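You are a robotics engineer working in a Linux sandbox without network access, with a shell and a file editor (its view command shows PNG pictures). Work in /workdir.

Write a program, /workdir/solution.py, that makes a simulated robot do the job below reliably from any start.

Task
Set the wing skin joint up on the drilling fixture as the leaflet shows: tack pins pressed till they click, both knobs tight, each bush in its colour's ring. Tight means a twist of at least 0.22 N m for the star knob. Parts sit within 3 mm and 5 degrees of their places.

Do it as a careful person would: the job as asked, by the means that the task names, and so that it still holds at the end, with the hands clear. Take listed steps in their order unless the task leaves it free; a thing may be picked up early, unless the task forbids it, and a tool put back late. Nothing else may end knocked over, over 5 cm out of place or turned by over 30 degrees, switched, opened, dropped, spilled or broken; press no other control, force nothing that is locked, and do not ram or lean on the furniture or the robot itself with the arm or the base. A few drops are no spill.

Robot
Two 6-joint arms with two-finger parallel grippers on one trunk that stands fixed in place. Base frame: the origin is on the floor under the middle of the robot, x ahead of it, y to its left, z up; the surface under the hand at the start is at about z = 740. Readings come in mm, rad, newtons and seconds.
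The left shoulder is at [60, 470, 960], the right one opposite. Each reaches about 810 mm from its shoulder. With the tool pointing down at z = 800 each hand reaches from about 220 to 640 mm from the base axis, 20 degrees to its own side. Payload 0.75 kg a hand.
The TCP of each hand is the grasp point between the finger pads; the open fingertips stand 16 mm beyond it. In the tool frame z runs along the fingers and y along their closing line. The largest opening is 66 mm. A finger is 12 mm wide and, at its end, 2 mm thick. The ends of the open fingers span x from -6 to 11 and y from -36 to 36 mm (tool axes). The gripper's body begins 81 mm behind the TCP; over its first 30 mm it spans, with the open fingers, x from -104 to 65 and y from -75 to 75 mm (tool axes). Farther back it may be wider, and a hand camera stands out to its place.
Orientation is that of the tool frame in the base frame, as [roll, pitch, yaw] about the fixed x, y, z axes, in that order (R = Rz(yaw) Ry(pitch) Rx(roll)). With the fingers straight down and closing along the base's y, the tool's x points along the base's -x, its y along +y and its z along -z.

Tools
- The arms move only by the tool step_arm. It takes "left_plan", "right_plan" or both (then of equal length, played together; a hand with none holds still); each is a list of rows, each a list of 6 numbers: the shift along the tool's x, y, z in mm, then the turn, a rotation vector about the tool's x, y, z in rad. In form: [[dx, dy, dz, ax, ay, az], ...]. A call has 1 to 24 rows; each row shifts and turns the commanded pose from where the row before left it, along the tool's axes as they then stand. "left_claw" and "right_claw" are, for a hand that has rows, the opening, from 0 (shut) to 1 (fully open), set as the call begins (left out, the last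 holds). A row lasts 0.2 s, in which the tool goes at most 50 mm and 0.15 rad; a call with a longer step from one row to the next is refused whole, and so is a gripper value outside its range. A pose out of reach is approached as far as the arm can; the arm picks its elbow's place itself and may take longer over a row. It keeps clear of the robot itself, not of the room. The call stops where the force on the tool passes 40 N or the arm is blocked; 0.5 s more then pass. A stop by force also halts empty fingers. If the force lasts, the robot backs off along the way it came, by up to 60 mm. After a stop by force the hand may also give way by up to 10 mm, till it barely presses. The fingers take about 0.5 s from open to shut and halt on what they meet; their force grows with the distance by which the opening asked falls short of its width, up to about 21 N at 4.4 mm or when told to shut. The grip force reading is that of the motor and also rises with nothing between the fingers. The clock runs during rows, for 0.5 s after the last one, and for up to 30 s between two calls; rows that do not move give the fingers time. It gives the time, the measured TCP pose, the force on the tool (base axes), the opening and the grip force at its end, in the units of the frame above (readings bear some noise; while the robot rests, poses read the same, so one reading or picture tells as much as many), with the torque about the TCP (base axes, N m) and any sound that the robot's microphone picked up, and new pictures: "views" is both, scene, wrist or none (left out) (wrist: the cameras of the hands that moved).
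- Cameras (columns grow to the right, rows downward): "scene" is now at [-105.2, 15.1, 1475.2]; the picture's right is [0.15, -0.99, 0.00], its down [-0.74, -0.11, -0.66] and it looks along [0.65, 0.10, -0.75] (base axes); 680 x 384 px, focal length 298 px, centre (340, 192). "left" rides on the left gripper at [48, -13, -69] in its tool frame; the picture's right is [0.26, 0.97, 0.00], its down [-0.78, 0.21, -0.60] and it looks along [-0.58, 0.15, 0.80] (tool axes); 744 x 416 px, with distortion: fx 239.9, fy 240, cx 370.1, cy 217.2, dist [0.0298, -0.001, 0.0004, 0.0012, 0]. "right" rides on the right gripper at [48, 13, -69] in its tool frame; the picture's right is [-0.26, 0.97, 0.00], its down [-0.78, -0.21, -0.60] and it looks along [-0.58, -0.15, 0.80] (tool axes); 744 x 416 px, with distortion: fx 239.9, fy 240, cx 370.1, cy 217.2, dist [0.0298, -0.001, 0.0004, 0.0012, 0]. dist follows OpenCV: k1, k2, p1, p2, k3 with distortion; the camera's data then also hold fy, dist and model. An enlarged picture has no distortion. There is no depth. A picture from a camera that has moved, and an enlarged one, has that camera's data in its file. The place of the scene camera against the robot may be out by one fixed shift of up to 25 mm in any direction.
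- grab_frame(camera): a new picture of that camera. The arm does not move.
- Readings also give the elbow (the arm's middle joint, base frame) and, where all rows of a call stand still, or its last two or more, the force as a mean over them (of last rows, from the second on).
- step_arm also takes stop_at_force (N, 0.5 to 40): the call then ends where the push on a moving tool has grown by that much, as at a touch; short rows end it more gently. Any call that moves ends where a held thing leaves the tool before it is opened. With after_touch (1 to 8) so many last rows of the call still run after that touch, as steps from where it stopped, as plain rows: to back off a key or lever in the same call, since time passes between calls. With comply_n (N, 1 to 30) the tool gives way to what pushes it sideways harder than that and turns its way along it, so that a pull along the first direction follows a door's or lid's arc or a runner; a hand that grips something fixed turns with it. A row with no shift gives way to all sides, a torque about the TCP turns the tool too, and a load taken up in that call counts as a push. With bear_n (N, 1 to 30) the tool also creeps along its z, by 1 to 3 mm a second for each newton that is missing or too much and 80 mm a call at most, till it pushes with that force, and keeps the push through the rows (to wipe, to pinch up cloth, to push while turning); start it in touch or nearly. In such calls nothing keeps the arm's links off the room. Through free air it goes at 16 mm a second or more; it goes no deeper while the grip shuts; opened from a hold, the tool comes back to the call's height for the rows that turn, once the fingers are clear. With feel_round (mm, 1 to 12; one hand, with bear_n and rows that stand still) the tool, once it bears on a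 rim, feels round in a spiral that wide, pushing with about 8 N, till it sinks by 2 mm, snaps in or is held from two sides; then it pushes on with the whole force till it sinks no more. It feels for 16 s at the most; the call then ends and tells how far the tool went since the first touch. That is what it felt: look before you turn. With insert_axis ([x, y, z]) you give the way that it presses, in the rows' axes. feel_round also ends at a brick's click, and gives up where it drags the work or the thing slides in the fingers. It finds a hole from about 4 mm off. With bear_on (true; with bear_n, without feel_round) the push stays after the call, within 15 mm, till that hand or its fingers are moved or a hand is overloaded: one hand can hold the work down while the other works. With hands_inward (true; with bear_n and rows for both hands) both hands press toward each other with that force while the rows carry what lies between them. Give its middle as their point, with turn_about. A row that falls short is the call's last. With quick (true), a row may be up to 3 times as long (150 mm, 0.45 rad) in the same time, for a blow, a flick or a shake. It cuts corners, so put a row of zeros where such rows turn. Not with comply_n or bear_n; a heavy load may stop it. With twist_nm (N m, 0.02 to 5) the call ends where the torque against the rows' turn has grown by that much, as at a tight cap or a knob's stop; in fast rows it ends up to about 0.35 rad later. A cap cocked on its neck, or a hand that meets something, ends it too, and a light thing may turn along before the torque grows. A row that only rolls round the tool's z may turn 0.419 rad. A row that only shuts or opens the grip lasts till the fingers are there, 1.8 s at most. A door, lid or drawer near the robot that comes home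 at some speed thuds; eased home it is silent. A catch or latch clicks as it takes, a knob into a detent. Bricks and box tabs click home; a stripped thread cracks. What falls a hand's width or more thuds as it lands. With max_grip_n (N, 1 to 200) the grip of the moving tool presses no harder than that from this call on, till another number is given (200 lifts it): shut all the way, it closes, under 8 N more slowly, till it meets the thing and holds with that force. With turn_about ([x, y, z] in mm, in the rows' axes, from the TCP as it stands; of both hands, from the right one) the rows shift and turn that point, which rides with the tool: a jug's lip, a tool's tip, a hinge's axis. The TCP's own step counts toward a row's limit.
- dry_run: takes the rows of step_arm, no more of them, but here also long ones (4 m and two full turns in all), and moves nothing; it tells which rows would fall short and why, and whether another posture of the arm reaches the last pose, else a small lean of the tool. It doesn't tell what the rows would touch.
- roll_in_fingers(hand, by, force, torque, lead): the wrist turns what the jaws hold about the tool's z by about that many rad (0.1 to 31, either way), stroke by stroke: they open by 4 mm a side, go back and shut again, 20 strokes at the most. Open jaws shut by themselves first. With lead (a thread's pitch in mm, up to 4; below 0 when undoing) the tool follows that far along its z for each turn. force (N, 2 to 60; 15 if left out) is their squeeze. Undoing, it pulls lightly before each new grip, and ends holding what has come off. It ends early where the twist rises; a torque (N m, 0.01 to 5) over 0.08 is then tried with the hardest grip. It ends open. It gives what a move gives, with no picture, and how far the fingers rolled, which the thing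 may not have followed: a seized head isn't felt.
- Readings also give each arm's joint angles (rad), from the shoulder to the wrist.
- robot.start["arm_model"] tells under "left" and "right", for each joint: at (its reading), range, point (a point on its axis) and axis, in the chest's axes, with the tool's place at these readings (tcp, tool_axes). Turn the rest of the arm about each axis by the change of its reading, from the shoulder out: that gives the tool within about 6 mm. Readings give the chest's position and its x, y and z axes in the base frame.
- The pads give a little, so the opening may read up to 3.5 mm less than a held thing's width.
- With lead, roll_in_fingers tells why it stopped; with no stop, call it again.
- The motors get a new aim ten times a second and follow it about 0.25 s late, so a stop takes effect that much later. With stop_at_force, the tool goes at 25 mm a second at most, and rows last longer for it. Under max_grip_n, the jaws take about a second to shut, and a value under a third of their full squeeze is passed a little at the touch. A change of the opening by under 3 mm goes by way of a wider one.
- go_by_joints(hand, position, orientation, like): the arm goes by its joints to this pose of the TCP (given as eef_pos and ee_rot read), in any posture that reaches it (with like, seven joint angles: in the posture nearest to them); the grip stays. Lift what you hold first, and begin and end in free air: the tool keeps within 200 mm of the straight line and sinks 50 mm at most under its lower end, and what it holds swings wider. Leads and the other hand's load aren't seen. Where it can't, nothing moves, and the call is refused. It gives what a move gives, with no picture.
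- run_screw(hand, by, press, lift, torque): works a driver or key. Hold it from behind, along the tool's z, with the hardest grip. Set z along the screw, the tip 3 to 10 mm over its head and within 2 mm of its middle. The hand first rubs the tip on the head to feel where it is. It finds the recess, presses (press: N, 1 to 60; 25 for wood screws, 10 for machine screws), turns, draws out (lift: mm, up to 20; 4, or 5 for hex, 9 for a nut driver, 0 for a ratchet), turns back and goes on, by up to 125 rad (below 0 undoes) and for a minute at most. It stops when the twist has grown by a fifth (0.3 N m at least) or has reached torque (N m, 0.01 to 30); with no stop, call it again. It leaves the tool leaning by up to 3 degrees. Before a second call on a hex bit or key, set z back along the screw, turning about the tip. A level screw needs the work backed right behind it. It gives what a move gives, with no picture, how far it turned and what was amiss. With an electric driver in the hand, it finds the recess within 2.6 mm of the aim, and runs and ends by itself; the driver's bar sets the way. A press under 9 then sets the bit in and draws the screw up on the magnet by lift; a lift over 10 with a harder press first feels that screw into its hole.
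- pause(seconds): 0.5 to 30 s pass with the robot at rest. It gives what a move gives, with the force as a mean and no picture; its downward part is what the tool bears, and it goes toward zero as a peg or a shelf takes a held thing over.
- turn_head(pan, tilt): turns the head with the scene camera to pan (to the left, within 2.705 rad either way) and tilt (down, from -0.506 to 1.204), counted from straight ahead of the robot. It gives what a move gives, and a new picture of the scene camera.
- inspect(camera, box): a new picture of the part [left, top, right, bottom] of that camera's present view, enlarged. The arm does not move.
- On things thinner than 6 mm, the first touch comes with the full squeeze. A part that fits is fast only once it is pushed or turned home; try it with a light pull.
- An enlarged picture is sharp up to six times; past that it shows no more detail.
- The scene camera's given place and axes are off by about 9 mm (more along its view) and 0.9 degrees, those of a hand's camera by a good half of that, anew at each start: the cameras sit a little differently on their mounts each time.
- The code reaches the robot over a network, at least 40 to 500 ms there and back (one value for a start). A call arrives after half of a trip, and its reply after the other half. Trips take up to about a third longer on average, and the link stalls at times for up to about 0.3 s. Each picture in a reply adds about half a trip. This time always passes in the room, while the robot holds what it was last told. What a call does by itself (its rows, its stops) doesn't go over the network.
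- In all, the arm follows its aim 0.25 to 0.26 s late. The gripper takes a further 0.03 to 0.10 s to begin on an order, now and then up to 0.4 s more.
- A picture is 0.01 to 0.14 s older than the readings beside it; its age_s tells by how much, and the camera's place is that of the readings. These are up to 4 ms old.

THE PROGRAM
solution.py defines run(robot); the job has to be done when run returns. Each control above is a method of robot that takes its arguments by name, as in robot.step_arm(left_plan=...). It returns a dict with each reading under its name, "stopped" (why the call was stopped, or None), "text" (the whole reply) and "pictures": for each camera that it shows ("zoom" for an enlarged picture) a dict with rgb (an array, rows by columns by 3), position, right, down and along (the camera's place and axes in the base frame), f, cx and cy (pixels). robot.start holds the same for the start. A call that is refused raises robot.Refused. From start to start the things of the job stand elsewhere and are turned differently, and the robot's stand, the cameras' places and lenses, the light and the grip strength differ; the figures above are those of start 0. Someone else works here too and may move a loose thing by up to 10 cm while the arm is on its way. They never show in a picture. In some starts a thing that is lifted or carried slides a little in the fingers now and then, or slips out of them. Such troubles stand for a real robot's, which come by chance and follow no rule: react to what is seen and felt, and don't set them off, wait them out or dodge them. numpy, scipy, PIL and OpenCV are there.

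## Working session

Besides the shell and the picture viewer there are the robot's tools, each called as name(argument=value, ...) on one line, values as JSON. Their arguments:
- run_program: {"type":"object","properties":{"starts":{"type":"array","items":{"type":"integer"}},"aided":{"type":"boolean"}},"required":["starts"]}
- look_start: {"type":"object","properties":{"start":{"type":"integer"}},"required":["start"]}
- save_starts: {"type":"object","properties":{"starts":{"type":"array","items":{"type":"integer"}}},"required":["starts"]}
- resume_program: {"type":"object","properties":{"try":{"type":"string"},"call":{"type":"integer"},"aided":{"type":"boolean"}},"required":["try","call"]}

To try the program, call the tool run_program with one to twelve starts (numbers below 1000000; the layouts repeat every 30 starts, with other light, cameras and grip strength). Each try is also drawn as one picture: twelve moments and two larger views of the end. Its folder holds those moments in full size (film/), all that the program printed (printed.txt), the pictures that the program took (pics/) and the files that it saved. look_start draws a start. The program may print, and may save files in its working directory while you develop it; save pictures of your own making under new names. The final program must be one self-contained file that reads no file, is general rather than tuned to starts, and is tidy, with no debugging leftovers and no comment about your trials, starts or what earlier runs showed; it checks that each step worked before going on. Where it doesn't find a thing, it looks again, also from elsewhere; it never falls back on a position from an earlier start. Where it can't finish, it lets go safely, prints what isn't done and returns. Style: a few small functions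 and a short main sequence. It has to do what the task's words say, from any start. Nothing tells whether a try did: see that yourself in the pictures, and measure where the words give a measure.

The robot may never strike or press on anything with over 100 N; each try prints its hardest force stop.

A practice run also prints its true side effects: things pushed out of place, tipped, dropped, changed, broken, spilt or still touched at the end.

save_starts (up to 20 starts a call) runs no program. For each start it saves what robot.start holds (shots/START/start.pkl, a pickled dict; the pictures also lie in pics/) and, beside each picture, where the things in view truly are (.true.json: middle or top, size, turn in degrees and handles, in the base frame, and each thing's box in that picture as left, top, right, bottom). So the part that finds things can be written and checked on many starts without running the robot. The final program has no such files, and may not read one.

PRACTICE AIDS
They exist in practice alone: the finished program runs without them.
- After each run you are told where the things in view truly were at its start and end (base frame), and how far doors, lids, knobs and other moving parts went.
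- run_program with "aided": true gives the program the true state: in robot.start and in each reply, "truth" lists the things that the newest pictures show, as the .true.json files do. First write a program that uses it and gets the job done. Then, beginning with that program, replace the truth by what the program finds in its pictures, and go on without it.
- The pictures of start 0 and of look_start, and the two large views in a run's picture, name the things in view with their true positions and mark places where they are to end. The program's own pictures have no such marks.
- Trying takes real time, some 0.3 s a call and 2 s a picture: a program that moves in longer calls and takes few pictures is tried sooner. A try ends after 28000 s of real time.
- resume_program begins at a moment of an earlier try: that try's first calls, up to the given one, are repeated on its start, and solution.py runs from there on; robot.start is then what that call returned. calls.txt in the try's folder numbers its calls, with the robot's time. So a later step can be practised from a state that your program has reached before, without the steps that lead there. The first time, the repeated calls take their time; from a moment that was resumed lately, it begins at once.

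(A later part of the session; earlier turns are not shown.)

```bash
cd /workdir && cat src/e_arm.py src/g_cell.py
```

```text
# ---------------------------------------------------------------- the arms

PINCH = np.array([2.8, 0., 11.])
WIDEST = 66.
STRETCH = 592.
LAG = np.array([-.006, -.009, 0, 0, -.003, 0])
REVERSAL = np.array([0, -.023, -.021, 0, .009, 0])
STIFFNESS = np.array([160, 165, 120, 45, 50, 7]) * 1e3
EASING = tuple(np.linspace(1, 0, 15) ** 2)


def between(start, end, share):
    return nudged(start, gap(start, end) * share)


class Arm:
    """An arm with soft joints. Its readings are off, and a Kalman filter learns by how much from its camera."""

    def __init__(self, cell, name, side):
        self.cell, self.name, self.side = cell, name, side
        self.shoulder = np.array([60., 470. * side, 960.])
        self.home = pose((340, 500 * side, 1060), hand_axes(0, 0))
        self.hand, self.links = Body('palm'), [Body('link'), Body('link')]
        self.fingers = [Body(('finger', side), parent=self.hand) for side in SIDES]
        self.errors, self.doubt = np.zeros(21), np.eye(21)
        self.reading, self.command, self.rest, self.held = self.home, None, None, None
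        self.goal, self.shunned = self.home, []
        self.read(cell.robot.start)
        self.lens = cell.robot.start['pictures'][name]
        self.camera = Body('camera', inv(self.reading) @ camera_frame(self.lens), self.hand)

    def joints(self, frame):
        return joints_for(self.shoulder, frame)[0]

    def effects(self, reading):
        """How far each of the errors moves the hand off a reading: of the joints, tool, base and a local rest."""
        return np.c_[jacobian(self.shoulder, self.joints(reading)) * (.02, .02, .025, .05, .04, .06),
                     loose(3, 1, reading[:3, :3]), loose((14, 14, 4), 0), loose(.7, .25)]

    def read(self, reply):
        reading = pose(reply[self.name + '_eef_pos'], Rotation.from_euler('xyz', reply[self.name + '_ee_rot']).as_matrix())
        kept = np.r_[np.ones(15), np.full(6, np.exp(-norm(gap(self.reading, reading) * np.repeat((1, 200), 3)) / 200))]
        self.errors, self.doubt = kept * self.errors, np.outer(kept, kept) * self.doubt + np.diag(1 - kept ** 2)
        self.reading, self.width = reading, reply[self.name + '_grip_width']
        self.force, self.angles = np.array(reply[self.name + '_ft_force']), reply[self.name + '_joint angles']
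        self.twisting = -reading[:3, 2] @ reply[self.name + '_wrist_torque']
        self.hand.frame = nudged(reading, self.effects(reading) @ self.errors)
        for finger, side in zip(self.fingers, SIDES):
            finger.local = pose((0, side * self.width / 2, 0))
        frames = links(self.shoulder, self.joints(self.hand.frame))
        self.links[0].frame, self.links[1].frame = frames[1], frames[3]

    def prior(self):
        effects = self.effects(self.reading)
        return np.linalg.cholesky(effects @ self.doubt @ effects.T + np.diag(np.repeat((.2, .001), 3)) ** 2)

    def learn(self, fit):
        effects, before = self.effects(self.reading), fit.free[self.hand] @ fit.free[self.hand].T
        gain = self.doubt @ effects.T @ inv(before)
        self.errors = self.errors + gain @ gap(fit.first[self.hand], self.hand.frame)
        self.doubt = self.doubt - gain @ (before - fit.spread(self.hand)) @ gain.T

    def reading_at(self, frame):
        reading = frame
        for _ in range(3):
            reading = nudged(frame, -self.effects(reading) @ self.errors)
        return reading

    def twist(self, reading, turns):
        return jacobian(self.shoulder, self.joints(reading)) @ turns

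    def command_for(self, frame):
        reading = self.reading_at(frame)
        return nudged(reading, self.twist(reading, LAG))

    def way_to(self, body, goal):
        """The change of the reading that brings the hand, or what it holds, onto a frame."""
        return gap(self.reading, self.reading_at(goal @ inv(body.frame) @ self.hand.frame))

    def poised(self, upward):
        """The command under which friction just keeps the arm from sinking (0) or from rising (1)."""
        return nudged(self.reading, self.rest + upward * self.twist(self.reading, REVERSAL))

    def anchor(self):
        """Rows only shift the commanded pose; this sets it to a known one, under which the arm stays where it is."""
        self.rest = self.twist(self.reading, LAG)
        self.command = self.within_reach(self.poised(.2))
        self.cell.call('go_by_joints', hand=self.name, position=self.command[:3, 3].tolist(), like=self.angles,
                       orientation=Rotation.from_matrix(self.command[:3, :3]).as_euler('xyz').tolist())

    def wrist(self, frame):
        return frame[:3, 3] - HAND * frame[:3, 2] - self.shoulder

    def within_reach(self, command):
        return shifted(command, self.wrist(command) * min(603 / norm(self.wrist(command)) - 1, 0))

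    def headroom(self, frame, stretch):
        """How far the hand can go straight up from a frame till the arm is stretched so far."""
        x, y, z = self.wrist(self.reading_at(frame))
        return np.sqrt(max(stretch ** 2 - x * x - y * y, 0)) - z

    def row_to(self, frame):
        """The row that takes the command to a frame, rounded as the robot does."""
        step = inv(self.command) @ frame
        shift, angles = step[:3, 3].round(1), np.radians(np.degrees(turn_of(step[:3, :3])).round(2))
        self.command = self.command @ pose(shift, turn(angles))
        return [*shift.tolist(), *angles.tolist()]

    def send(self, commands, opening=None, **options):
        """Leads the commanded pose through some frames; tells why that stopped early, if it did."""
        path = []
        for start, end in zip([self.command] + commands, commands):
            count = int(max(norm(gap(start, end)[:3]) / 45, norm(gap(start, end)[3:]) / .14)) + 1
            path += [between(start, end, (i + 1) / count) for i in range(count)]
        if opening is not None:
            options[self.name + '_claw'] = float(np.clip(opening / WIDEST, 0, 1))
        for first in range(0, len(path), 24):
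            options[self.name + '_plan'] = [self.row_to(self.within_reach(frame)) for frame in path[first:first + 24]]
            reply = self.cell.call('step_arm', **options)
            if reply['stopped'] or 'bear_n' in options or 'out of reach' in reply['text']:
                self.anchor()
            if reply['stopped']:
                return reply['stopped']

    def move(self, commands, opening=None, **options):
        """As send, where nothing is expected in the way."""
        stopped = self.send(commands, opening, **options)
        if stopped:
            raise Trouble(f'the {self.name} arm stopped: {stopped}')

    def grip(self, opening):
        self.send([self.command] * 4, opening)

    def grips(self, part):
        return abs(self.width - part.width) < min(4.5, part.width / 2)

    def route(self, goal):
        """Frames that lead up, across above all that is in the way, and down to just above the goal."""
        relief = Relief([thing for thing in self.cell.things if thing is not self.held])
        carried = [self.hand, *self.fingers] + [self.held] * bool(self.held)
        points = apply(inv(self.hand.frame), np.concatenate([body.outline() for body in carried]))
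        start, end = self.joints(self.hand.frame), self.joints(goal)
        count = int(max(norm(gap(self.hand.frame, goal)[:3]) / 28, np.abs(end - start).max() / .09)) + 3
        shares, routes = (1 - np.cos(np.linspace(0, np.pi, count))) / 2, []
        for bend in (0, .15, .3, .45):
            frames = [links(self.shoulder, start + (end - start) * share
                            + bend * np.sin(np.pi * share) * np.array([0, -1, 1.4, 0, 0, 0]))[-1] for share in shares]
            needed = np.array([frame[2, 3] + max(45 - relief.clearance(apply(frame, points), 20), 0) for frame in frames])
            so_far, ahead = np.maximum.accumulate(needed), np.maximum.accumulate(needed[::-1])[::-1]
            ceiling = np.array([frame[2, 3] + self.headroom(frame, 580) for frame in frames])
            heights = maximum_filter1d(np.minimum(ahead, np.maximum(so_far, ceiling)), 3)
            routes.append((heights.max() + 100 * bend, [shifted(f, UP * (z - f[2, 3])) for f, z in zip(frames, heights)]))
        return min(routes, key=lambda route: route[0])[1]

    def land(self, before, last, opening=None):
        """Comes down onto a commanded pose so that each joint's friction ends up on the same side every time."""
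        sides = np.sign(self.joints(shifted(last, UP)) - self.joints(last))[[2, 2, 3, 2, 5]]
        back = np.r_[UP * 24, 0, 0, 0] + self.twist(last, np.r_[.018, sides * (-.012, .024, .012, -.012, .016)])
        self.move(before + [nudged(last, back * share) for share in (.6, 1)[:2 * (not before)] + EASING], opening)
        self.rest = gap(self.reading, self.command)

    def travel(self, goal, opening=None):
        self.goal = goal
        commands = [self.command_for(frame) for frame in self.route(goal)]
        up = [shifted(self.command, UP * z) for z in np.arange(8, commands[0][2, 3] - self.command[2, 3], 16)]
        self.land(up + commands[:1] + commands, self.command_for(goal), opening)

    def settle(self, body, goal, tolerance):
        """Brings the hand, or what it holds, onto a frame."""
        half = LONG.get(body.kind, 0)
        slack = np.array([.006, .006, 0] if half else [.012, .012, .03])
        for tries in range(8):
            miss = gap(body.frame, goal)
            off = max(norm(miss[:2] + np.cross(miss[3:], goal[:3, 0] * half * side)[:2]) for side in SIDES)
            note(f'settle {body.kind} off {off:.2f} miss {miss[:3].round(1)} {(miss[3:] * 1e3).round()}')  #dev
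            if off < tolerance * (1 + tries / 8) and -12 < miss[2] < 2.5 and norm(miss[3:5]) < .025:
                return
            miss[3:] -= np.clip(miss[3:], -slack, slack)
            miss *= 1 if tries == 0 else .7 if tries == 1 else .5
            self.land([], nudged(self.poised(0), self.way_to(body, nudged(body.frame, miss))))
        if norm(gap(body.frame, goal)[:2]) > 3 * tolerance + 1:
            raise Trouble(f'the {self.name} hand does not get to its place')

    def slide(self, height, lead=12):
        """Straight up or down by a height, or till something holds the soft arm back by the lead. Tells what is left."""
        way = self.way_to(self.hand, shifted(self.hand.frame, UP * height)) / abs(height)
        start, level, sent, left = self.poised(height > 0), self.reading[2, 3], 0, abs(height)
        while left > 1.5 + (height > 0) * 3 and sent + left - abs(height) < lead - 2.5:
            step = min(lead - (sent + left - abs(height)), left)
            self.move([nudged(start, way * (sent + step * share)) for share in (.05, .25, .5, .7, .9, 1)])
            sent, left = sent + step, abs(height) - (self.reading[2, 3] - level) * np.sign(height)
        return left

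    def feel(self, force, reach=4):
        """Presses straight down and feels round for a hole."""
        self.send([self.command] * 2, bear_n=force, feel_round=reach, insert_axis=(-self.hand.frame[2, :3]).tolist())

    def shake(self, way, upward):
        """Tugs along a way and back, also crosswise, under a steady upward force: that frees what hangs on a narrow ledge."""
        levers, start = jacobian(self.shoulder, self.joints(self.reading))[:3], self.poised(upward > 0)
        tugs = [side * 8 * turn(UP * angle) @ way for angle in (0, .9, -.9, 1.57, 0) for side in SIDES]
        commands = [nudged(start, self.twist(self.reading, (tug + UP * upward) @ levers / STIFFNESS)) for tug in [0] + tugs + [0]]
        self.move([command for command in commands for _ in range(2)])

    def roll(self, angle, rows=23, **options):
        """Turns the hand about its own axis; tells why that stopped early, if it did."""
        return self.send([self.command @ flat(0, 0, 0, angle * (k + 1) / rows) for k in range(rows)], **options)


# ---------------------------------------------------------------- looking

class Cell:
    """The robot, and what is known of the things on the bench."""

    def __init__(self, robot):
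        self.robot, self.things, self.placed, self.eye, self.heard = robot, [], [], Body('camera'), ''
        self.arms = [Arm(self, 'left', 1), Arm(self, 'right', -1)]

    def call(self, control, **arguments):
        try:
            self.reply = getattr(self.robot, control)(**arguments)
        except self.robot.Refused as refusal:
            raise Trouble(f'{control} was refused: {refusal}') from None
        self.heard += str(self.reply.get('heard', ''))
        for arm in self.arms:
            arm.read(self.reply)
        return self.reply

    def find(self, kind):
        return [thing for thing in self.things if thing.kind == kind]

    def loose_parts(self, kind):
        return [thing for thing in self.find(kind) if thing not in self.placed]

    def scene(self):
        return self.things + [body for arm in self.arms for body in arm.fingers + [arm.hand] + arm.links]

    def view(self, points, arm=None):
        """An enlarged picture that shows the points, from a hand's camera or else from the head's."""
        name, camera, lens = (arm.name, arm.camera, arm.lens) if arm else ('scene', self.eye, self.lens)
        seen = apply(inv(camera.frame), points)
        pixels = lens['f'] * seen[:, :2] / np.maximum(seen[:, 2:], 20) + (lens['cx'], lens['cy'])
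        size = np.array(lens['rgb'].shape[1::-1])
        half = np.clip((np.ptp(pixels, axis=0) / size).max() / 2, 1 / 12, .45) * size
        middle = np.clip((pixels.min(0) + pixels.max(0)) / 2, half, size - half)
        box = np.r_[middle - half, middle + half].astype(int).tolist()
        return View(self.robot.inspect(camera=name, box=box)['pictures']['zoom'], camera)

    def bench_views(self):
        return [self.view([(x, y + side * 270, TABLE) for x in (215, 900) for side in SIDES]) for y in (480, 0, -480)]

    def look(self, arm, points, bodies, free=(), from_head=False):
        """Fits the hand's true frame, and those of the free bodies, to new pictures."""
        views = [self.view(points, arm)] + ([self.view(points)] if from_head else [])
        free = {arm.hand: arm.prior(), **dict(free), **({self.eye: loose(.3, .04)} if from_head else {})}
        snapshot(self, views, bodies, free)  #dev
        fit = Fit(views, bodies, self.scene(), free)
        show(fit)  #dev
        return fit


def around(place, reach):
    return place + np.r_[np.eye(3), -np.eye(3)] * reach


def park(cell, *arms):
    for arm in arms or cell.arms:
        if norm(arm.hand.place - arm.home[:3, 3]) > 60:
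            arm.travel(arm.home)


def candidates(cell, kind, views, fallen):
    """Groups of frames that a missing thing may have, each group at one spot."""
    relief, middle = Relief(cell.things, cell=2.), cell.things[0].place[1] if cell.things else 0
    region = np.array([(210, middle - 640), (860, middle + 640)])
    if kind == 'pin':
        yield from ([seat.frame] for seat in free_seats(cell, Body('pin')))
    if fallen and kind in TUMBLES:
        for place, eye in patches(kind, views, cell.scene(), region):
            yield [frame for tilt in [0] * (kind != 'pin') + TUMBLES[kind] for posture in postures(kind, tilt)
                   for frame in grounded(kind, shifted(posture, place), eye, relief)]
    elif kind != 'pin':
        for guess in guesses(kind, views, cell.scene(), region):
            frames = [guess] if kind in ('leaflet', 'fixture') else grounded(kind, guess, cell.eye.place, relief)
            yield [frame @ spin for frame in frames for spin in spins(1 + (kind == 'skin')) if fallen or frame[2, 3] < TABLE + 2]


def search_for(cell, kind, views, fallen):
    """The likeliest thing of a kind that is not yet known, and how like it the views are."""
    best, scene = (0., None), cell.scene()
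    for frames in filter(None, candidates(cell, kind, views, fallen)):
        bodies, sights = [Body(kind, frame) for frame in frames], views
        if len(bodies) > 4:
            close = [view for view in views if view.camera is not cell.eye and view.shows(view.project(bodies[0].middle))]
            sights = close or [cell.view(around(bodies[0].middle, 60))]
            bodies = sorted(bodies, key=lambda body: -coverage(body, sights, scene))[:12]
        for body in bodies:
            shift = 12 if kind == 'leaflet' else 1 if kind == 'pin' and body.upright else 4
            score = likeness(body, sights, scene, resting(body, shift, 10 if kind in TUMBLES else 2.5)) - .08 * (not body.upright)
            if fallen: note(f'  maybe {score:.2f} {body.middle.round()} {body.frame[:3, 2].round(2)}')  #dev
            if all(norm(other.middle - body.middle) > 11 for other in cell.things if other.kind in TUMBLES):
                best = max(best, (score, body), key=lambda found: found[0])
        if best[0] > .55:
            break
    return best


def find_missing(cell, views, kinds, fallen=False):
    """Adds to the known things what the views show of those that are missing."""
    for kind in kinds:
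        while len(cell.find(kind)) < WANTED[kind]:
            score, body = search_for(cell, kind, views, fallen)
            note(f'find {kind} {score:.2f} {body and (body.middle.round(1), body.frame[:3, 2].round(2))}')  #dev
            if score < .3:
                break
            cell.things.append(body)


def look_from_above(cell, kind):
    """Looks through the hands' cameras for a thing that the head's does not show."""
    fixture = cell.things[0]
    for arm in cell.arms[::-1]:
        for x, y in ((-40, 200), (60, 400)):
            spot = fixture.place + (x, y * arm.side, 0)
            arm.travel(pose(spot + (-60, 0, 280), hand_axes(-.3 * arm.side, 0)), WIDEST)
            fit = cell.look(arm, around(spot, 250), cell.things)
            arm.learn(fit)
            known = len(cell.things)
            find_missing(cell, fit.views, [kind], True)
            if len(cell.things) > known:
                return
        park(cell, arm)


def survey(cell):
    """Finds everything on the bench; the parts' known sizes correct the head camera's tilt and height."""
    cell.lens = cell.call('turn_head', pan=0, tilt=.88)['pictures']['scene']
    cell.eye.frame = camera_frame(cell.lens)
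    views = cell.bench_views()
    for kinds in (['fixture'], list(WANTED)[:6]):
        find_missing(cell, views, kinds)
        if not cell.find('fixture'):
            raise Trouble('no fixture is to be seen')
        Fit(views, cell.things, cell.scene(), {cell.eye: loose((0, 0, 12), (.8, .8, 0)),
                                              **{thing: resting(thing, 10, 1) for thing in cell.things}},
            2 if len(kinds) == 1 else 0)
    find_missing(cell, views, WANTED)


def calibrate_camera(cell, arm):
    """Finds a hand camera's place on the hand from its sight of the fingers."""
    prior = loose(3, .5)
    for opening in (WIDEST, 24):
        arm.grip(opening)
        view = cell.view(around(arm.hand.place, 45), arm)
        view.smooth = np.maximum(view.smooth, 70)
        fit = Fit([view], arm.fingers, arm.fingers, {arm.camera: prior})
        for seed in range(1, 7):
            if fit.support()[0] < .9:
                fit = fit.again(seed)
        show(fit)  #dev
        prior = np.linalg.cholesky(fit.spread(arm.camera))


def calibrate_arm(cell, arm):
    """Learns an arm's errors from its sight of the fixture in several postures."""
    fixture, good = cell.things[0], 0
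    for y, z, heading, lean in ((130, 130, .9, .3), (90, 110, 1.55, .5), (170, 110, .1, 0), (60, 110, .7, .75),
                                (150, 150, 1.2, .1), (120, 120, .5, .3)):
        arm.travel(pose(fixture.place + (-50, y * arm.side, z), hand_axes(-heading * arm.side, lean)), WIDEST)
        fit = cell.look(arm, around(fixture.place, 200), cell.things[:6])
        if fit.support()[0] > .5:
            arm.learn(fit)
            good += 1
        else:
            fit.undo()
        if good == 4:
            return
    raise Trouble(f'the {arm.name} camera does not make the fixture out')
```

```bash
cd /workdir && cat src/h_plan.py src/j_main.py
```

```text
# ---------------------------------------------------------------- choosing an arm and a grasp

EASY, HARD = 8, 25
BASE_PLATE = (222, 835)  # how far ahead and how high the robot's own base keeps the hands off


class Seat:
    """Where a part belongs, on a support or on the bench, and how far above that it starts to go in."""

    def __init__(self, kind, support, local, entry):
        self.kind, self.support, self.local, self.entry = kind, support, local, entry

    @property
    def frame(self):
        return self.support.frame @ self.local if self.support else self.local


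def spins(count):
    return [flat(0, 0, 0, 2 * np.pi * k / count) for k in range(count)]


def grasps(part):
    """Frames of the hand in the part's, each with how awkward it is."""
    if not part.upright:
        for lean, roll, back in itertools.product((90, 45, 50, 40, 30, 55, 60, 70, 135, 130, 140, 120), (0, np.pi), (0, 3)):
            axes = hand_axes(0, np.radians(lean)) @ about('z', roll)
            yield back + 2 * (lean != 90), pose(part.handle, axes) @ pose(-PINCH - UP * back)
        return
    for heading in (0, np.pi)[:1 + (part.kind == 'skin')]:
        for back in (0, 15, 30, 45) if part.kind == 'skin' else (0,):
            for lean in np.radians(np.arange(0, 56, 5)):
                place = np.add(part.handle, (-back * np.cos(heading), 0, 0))
                yield (lean / .5) ** 2 + (back / 10) ** 2, pose(place, hand_axes(heading, lean)) @ pose(-PINCH)


def strain(arm, hand):
    """How awkward a frame of the hand is for the arm."""
    if hand[2, 2] > -.4 or abs(hand[2, 1]) > .2 or norm(arm.wrist(hand)) > STRETCH + 25:
        return np.inf
    reading = nudged(hand, -arm.effects(hand) @ arm.errors)
    (q, low), (_, high) = (joints_for(arm.shoulder, shifted(reading, UP * z)) for z in (0, 60))
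    if max(low, high) > STRETCH or (q < LOWEST).any() or (q > HIGHEST).any():
        return np.inf
    if (apply(reading, outline_of('palm', 99))[:, ::2] < BASE_PLATE).all(1).any():
        return np.inf
    failures = sum(norm(other[:2, 3] - hand[:2, 3]) < 25 and norm(other[:3, :3] - hand[:3, :3]) < .3 for other in arm.shunned)
    return ((max(low - 550, 0) / 16) ** 2 + (max(q[1] - 1.05, 0) / .05) ** 2 + (.3 / q[4]) ** 2 + (q[3] / 1.5) ** 2
            + (q[5] / 2) ** 4 + (hand[2, 1] / .12) ** 2 + 4 * failures)


class Site:
    """The room for a hand around a part, where it is or where it is to be."""

    def __init__(self, cell, part, frame, count):
        others = [thing for thing in cell.things if thing is not part]
        self.frames, self.width = [frame @ spin for spin in spins(count)], part.width
        self.for_fingers = Relief(others, frame[:3, 3], 170, 1.)
        self.for_palm = Relief(others + [Body(part.kind, frame)], frame[:3, 3], 330, 3.)

    def crowding(self, hand, opening):
        fingers = apply(hand, np.concatenate([outline_of(('finger', side), 4) + (0, side * opening / 2, 0) for side in SIDES]))
        palm = apply(hand, outline_of('palm', 10))
        return (sum(cost for margin, cost in ((1, np.inf), (3, 6), (6, 2)) if self.for_fingers.clearance(fingers, margin) < .5)
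                + sum(cost for margin, cost in ((3, np.inf), (9, 4), (18, 1)) if self.for_palm.clearance(palm, margin) < margin))

    def best(self, arm, grasp, gaps=(16, 9)):
        """The least cost of a grasp here, with the part's frame and the opening for it."""
        best = np.inf, None, None
        for cost, frame in sorted(((strain(arm, frame @ grasp), frame) for frame in self.frames), key=lambda found: found[0]):
            for rank, extra in enumerate(gaps):
                if cost + rank < best[0]:
                    opening = min(self.width + extra, WIDEST)
                    best = min(best, (cost + rank + self.crowding(frame @ grasp, opening), frame, opening),
                               key=lambda found: found[0])
        return best


def seat_site(cell, part, seat, above=0):
    return Site(cell, part, shifted(seat.frame, UP * above), TURNS[part.kind] if part.kind in LONG else 24)


def plan(cell, part, seat):
    """The best way to carry a part to a seat with one hand: its cost, the arm, the grasp and the opening."""
    source = Site(cell, part, part.frame, TURNS.get(part.kind, 24) if part.upright else 24)
    target = seat_site(cell, part, seat)
    best = np.inf, None, None, None
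    for (cost, grasp), arm in itertools.product(grasps(part), cell.arms):
        if cost < best[0]:
            taking, frame, opening = source.best(arm, grasp)
            if cost + taking < best[0]:
                best = min(best, (cost + taking + target.best(arm, grasp, (8,))[0], arm, inv(part.frame) @ frame @ grasp, opening),
                           key=lambda found: found[0])
    return best


def taking(cell, part):
    """How awkward it is to take a part up and put it back."""
    return plan(cell, part, Seat(part.kind, None, part.frame, 0))[0]


def clear_of(bodies):
    """A test of whether a part of some kind, at some frame on the bench, keeps well away from the bodies."""
    relief = Relief([Body(body.kind, shifted(body.frame, UP * 20)) for body in bodies])
    return lambda kind, frame: relief.clearance(apply(frame, outline_of(kind, 12)), 24) > -10


def midway(cell):
    """The place in front of the fixture where both arms reach best."""
    return flat(cell.things[0].place[0] - 165, 0, cell.things[0].place[2], np.pi / 2)


def free_spots(cell, part):
    """Clear places on the bench for a part, the nearest to midway first."""
    clear, (x, y, z) = clear_of([thing for thing in cell.things if thing is not part]), cell.things[0].place
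    yaws = (90, -90, 45, -135, -45, 135, 0, 180)[::TURNS[part.kind]] if part.kind in LONG else (0,)
    spots = [flat(x - back, y + side, z, np.radians(yaw))
             for back in (165, 135, 90, 40, -20) for side in range(-600, 601, 30) for yaw in yaws]
    spots = [spot for spot in spots if clear(part.kind, spot)
             and (np.abs(apply(spot, outline_of(part.kind, 12))[:, :2] - (x, y)) < BENCH).all()]
    return sorted(spots, key=lambda spot: norm(spot[:3, 3] - midway(cell)[:3, 3]))


def free_seats(cell, part):
    """Places where a part can be left standing. A pin has to stand in a spacer or in its block."""
    if part.kind != 'pin':
        return [Seat(part.kind, None, spot, 0) for spot in free_spots(cell, part)]
    holes = ([Seat('pin', spacer, flat(0, 0, 6), 18) for spacer in cell.loose_parts('spacer') if spacer.upright]
             + [Seat('pin', block, flat(x, y, 14), 18) for block in cell.find('block') for x, y in BLOCK_HOLES])
    return [hole for hole in holes if all(norm(pin.place - hole.frame[:3, 3]) > 20 for pin in cell.find('pin') if pin is not part)]


def stop_over(cell, part, stops, seat=None):
    """The best of some stops for a part, on its way to a seat if one is given, with the cost of the whole way."""
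    best, start = (np.inf, None), part.frame
    for stop in stops[:90]:
        cost = plan(cell, part, stop)[0]
        if cost < best[0]:
            part.frame = stop.frame
            best = min(best, (cost + (plan(cell, part, seat)[0] if seat else 0), stop), key=lambda found: found[0])
            part.frame = start
        if best[0] < EASY * (1 if part.upright else 1.7):
            break
    return best


# ---------------------------------------------------------------- the job

def far_first(seats):
    return sorted(seats, key=lambda seat: -norm(seat.frame[:2, 3] - (60, -470)))


def leaflet_order(cell):
    """The seats, in the order in which they are to be filled."""
    fixture = cell.things[0]
    yield Seat('board', fixture, flat(0, 0, 12), 16)
    yield from [Seat('skin', fixture, flat(0, 38, 28), 11), Seat('skin', fixture, flat(0, -38, 28, np.pi), 11)]
    yield Seat('stringer', fixture, flat(0, 0, 32), 56)
    yield from far_first([Seat('pin', fixture, flat(100 * x, 21 * y, 18), 18) for x, y in CORNERS])
    yield from [Seat('spacer', fixture, flat(155 * x, 0, 36), 52) for x in SIDES]
    yield Seat('jig', fixture, flat(0, 0, 60), 28)
    yield from [Seat('knob', fixture, flat(155 * x, 0, 72 + THREAD), 9) for x in SIDES]
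    yield from [Seat(colour, fixture, flat(x, y, 43), 29) for x, y, colour in RINGS]


def stand_up(cell, part):
    """Stands a fallen part up again, or else lays it so that this can be done next."""
    stands = free_seats(cell, part)[:12]
    cost, stop = stop_over(cell, part, stands)
    if cost > 3 * EASY:
        lying = [shifted(posture, -UP * apply(posture, outline_of(part.kind, 12))[:, 2].min())
                 for posture in postures(part.kind, TUMBLES[part.kind][0], 8)]
        stops = [Seat(part.kind, None, spot @ posture, 0) for spot in free_spots(cell, Body('knob'))[:12:2] for posture in lying]
        stop = min((cost, stop), stop_over(cell, part, stops, stands[0]), key=lambda found: found[0])[1]
    if not stop:
        raise Trouble(f'the fallen {part.kind} cannot be grasped')
    carry(cell, part, stop)


def choose(cell, seat):
    """The part for a seat: one that has gone astray, or else the handiest."""
    if not cell.loose_parts(seat.kind):
        look_from_above(cell, seat.kind)
    parts = cell.loose_parts(seat.kind)
    astray = [part for part in parts if not part.upright or (np.abs(apply(inv(cell.things[0].frame), part.place)[:2]) < (185, 85)).all()]
    if not parts:
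        raise Trouble(f'no {seat.kind} is to be seen')
    return astray[0] if astray else min(parts, key=lambda part: plan(cell, part, seat)[0])


def set_aside(cell, part, away_from):
    clear = clear_of(away_from)
    stop = stop_over(cell, part, [stop for stop in free_seats(cell, part) if clear(part.kind, stop.frame)])[1]
    if not stop:
        raise Trouble(f'there is no place to set the {part.kind} aside')
    carry(cell, part, stop)


def movable(cell):
    return [thing for thing in cell.things if thing.kind in GRIPS and thing.kind != 'pin' and thing not in cell.placed]


def fetch_early(cell):
    """Brings forward the parts that the finished stack would keep the hands from."""
    stack = [Body(seat.kind, seat.frame) for seat in leaflet_order(cell)]
    for part in movable(cell):
        known, now = cell.things, taking(cell, part)
        cell.things = known + stack
        later, cell.things = taking(cell, part), known
        if part.kind not in LONG and later > now + EASY:
            set_aside(cell, part, [part, Body('jig', midway(cell))])


def make_room(cell, part):
    """Clears what keeps the hands from a part, or else the part from a stop midway; tells whether there was any."""
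    hemmed_in = bool(taking(cell, part) > 2 * HARD)
    wanted = [part] if hemmed_in else [Body(part.kind, midway(cell))]
    wanted += [Body('jig', drawn(part, 100))] * (hemmed_in and part.kind == 'jig')
    blocking = [thing for thing in movable(cell) if thing is not part and not clear_of(wanted)(thing.kind, thing.frame)]
    if blocking:
        set_aside(cell, min(blocking, key=lambda thing: norm(thing.place - wanted[0].place)), wanted)
    elif len(wanted) > 1:
        draw_out(cell, part)
    return bool(blocking) or len(wanted) > 1


def best_stop(cell, part, seat):
    """The cost of the best way to a seat, and the stop on that way, if one hand cannot do it well alone."""
    direct = plan(cell, part, seat)[0]
    if direct <= EASY:
        return direct, None
    stops = free_seats(cell, part)
    if part.kind == 'pin' and cell.loose_parts('spacer'):
        stops = [stop for stop in stops if stop.support.kind == 'spacer']
        stops += [Seat('pin', Body('spacer', spot), flat(0, 0, 6), 18) for spot in free_spots(cell, Body('spacer'))]
    cost, stop = stop_over(cell, part, stops, seat)
    note(f'direct {direct:.1f} stop-over {cost:.1f}')  #dev
    return (cost, stop) if cost + 5 < direct else (direct, None)


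def fill(cell, seat):
    """Brings a part to a seat."""
    part = choose(cell, seat)
    if seated(part, seat):
        return part
    for _ in range(3):
        if not part.upright:
            stand_up(cell, part)
    for _ in range(6):
        cost, stop = best_stop(cell, part, seat)
        if cost < HARD or not make_room(cell, part):
            break
    if stop and stop.support and stop.support not in cell.things:
        stop.support = fill(cell, Seat('spacer', None, stop.support.frame, 0))
    if stop:
        carry(cell, part, stop)
    carry(cell, part, seat)
    return part


def empty_hand(cell, arm):
    """Sets down what a hand still holds at a free place, unless it is stuck where it is; then opens the hand."""
    part = arm.held
    with contextlib.suppress(Trouble):
        if part and arm.grips(part) and arm.slide(70, 22) < 10:
            for stop in free_seats(cell, part):
                if seat_site(cell, part, stop, 5).best(arm, inv(part.local), (6,))[0] < 3 * EASY:
                    insert(cell, arm, stop)
                    release(cell, arm, stop)
                    break
    if arm.held:
        arm.held = None
        part.attach(None)
        if not arm.grips(part):
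            cell.things.remove(part)
    if norm(arm.hand.place - arm.home[:3, 3]) > 60:
        arm.send([arm.poised(.4)] * 4, arm.width + 10)
        arm.slide(40, 30)


def clear_hands(cell):
    for arm in cell.arms * 2:
        with contextlib.suppress(Trouble):
            empty_hand(cell, arm)
            park(cell, arm)


def review(cell):
    """Finds anew where the loose parts are."""
    views = cell.bench_views()
    for thing in cell.things[1:]:
        if thing not in cell.placed:
            frame = thing.frame  #dev
            score = likeness(thing, views, cell.scene(), resting(thing, 1.5, 1))
            note(f'check {thing.kind} {score:.2f} {gap(frame, thing.frame)[:3].round(1)}')  #dev
            if score < .3:
                cell.things.remove(thing)
    find_missing(cell, views, WANTED, True)


def persist(cell, step, *arguments):
    """Does a step; after a mishap it clears the hands, looks again and tries anew."""
    for _ in range(6):
        try:
            return step(cell, *arguments)
        except Trouble as trouble:
            note(f'!! {trouble}')  #dev
            last = trouble
            for arm in cell.arms:
                arm.shunned.append(arm.goal)
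            clear_hands(cell)
            review(cell)
    raise last


def prepare(cell):
    for arm in cell.arms:
        arm.anchor()
        arm.travel(arm.home)
        calibrate_camera(cell, arm)
    survey(cell)
    for arm in cell.arms[::-1]:
        persist(cell, calibrate_arm, arm)
        park(cell, arm)


def run(robot):
    robot = dev_start(robot)  #dev
    cell, todo = Cell(robot), None
    try:
        prepare(cell)
        dev_go(cell, [])  #dev
        persist(cell, fetch_early)
        todo = list(leaflet_order(cell))
        todo = [seat for seat in todo if seat.kind in DEV['cfg'].get('only', seat.kind)]  #dev
        while todo:
            dev_go(cell, todo)  #dev
            seat = todo[0]
            cell.placed.append(persist(cell, fill, seat))
            if seat.kind == 'knob':
                persist(cell, tighten, cell.placed[-1], seat)
            todo.pop(0)
    except Trouble as trouble:
        print(f'Not done: {", ".join(seat.kind for seat in todo) if todo else "the whole job"} ({trouble}).')
    clear_hands(cell)
```

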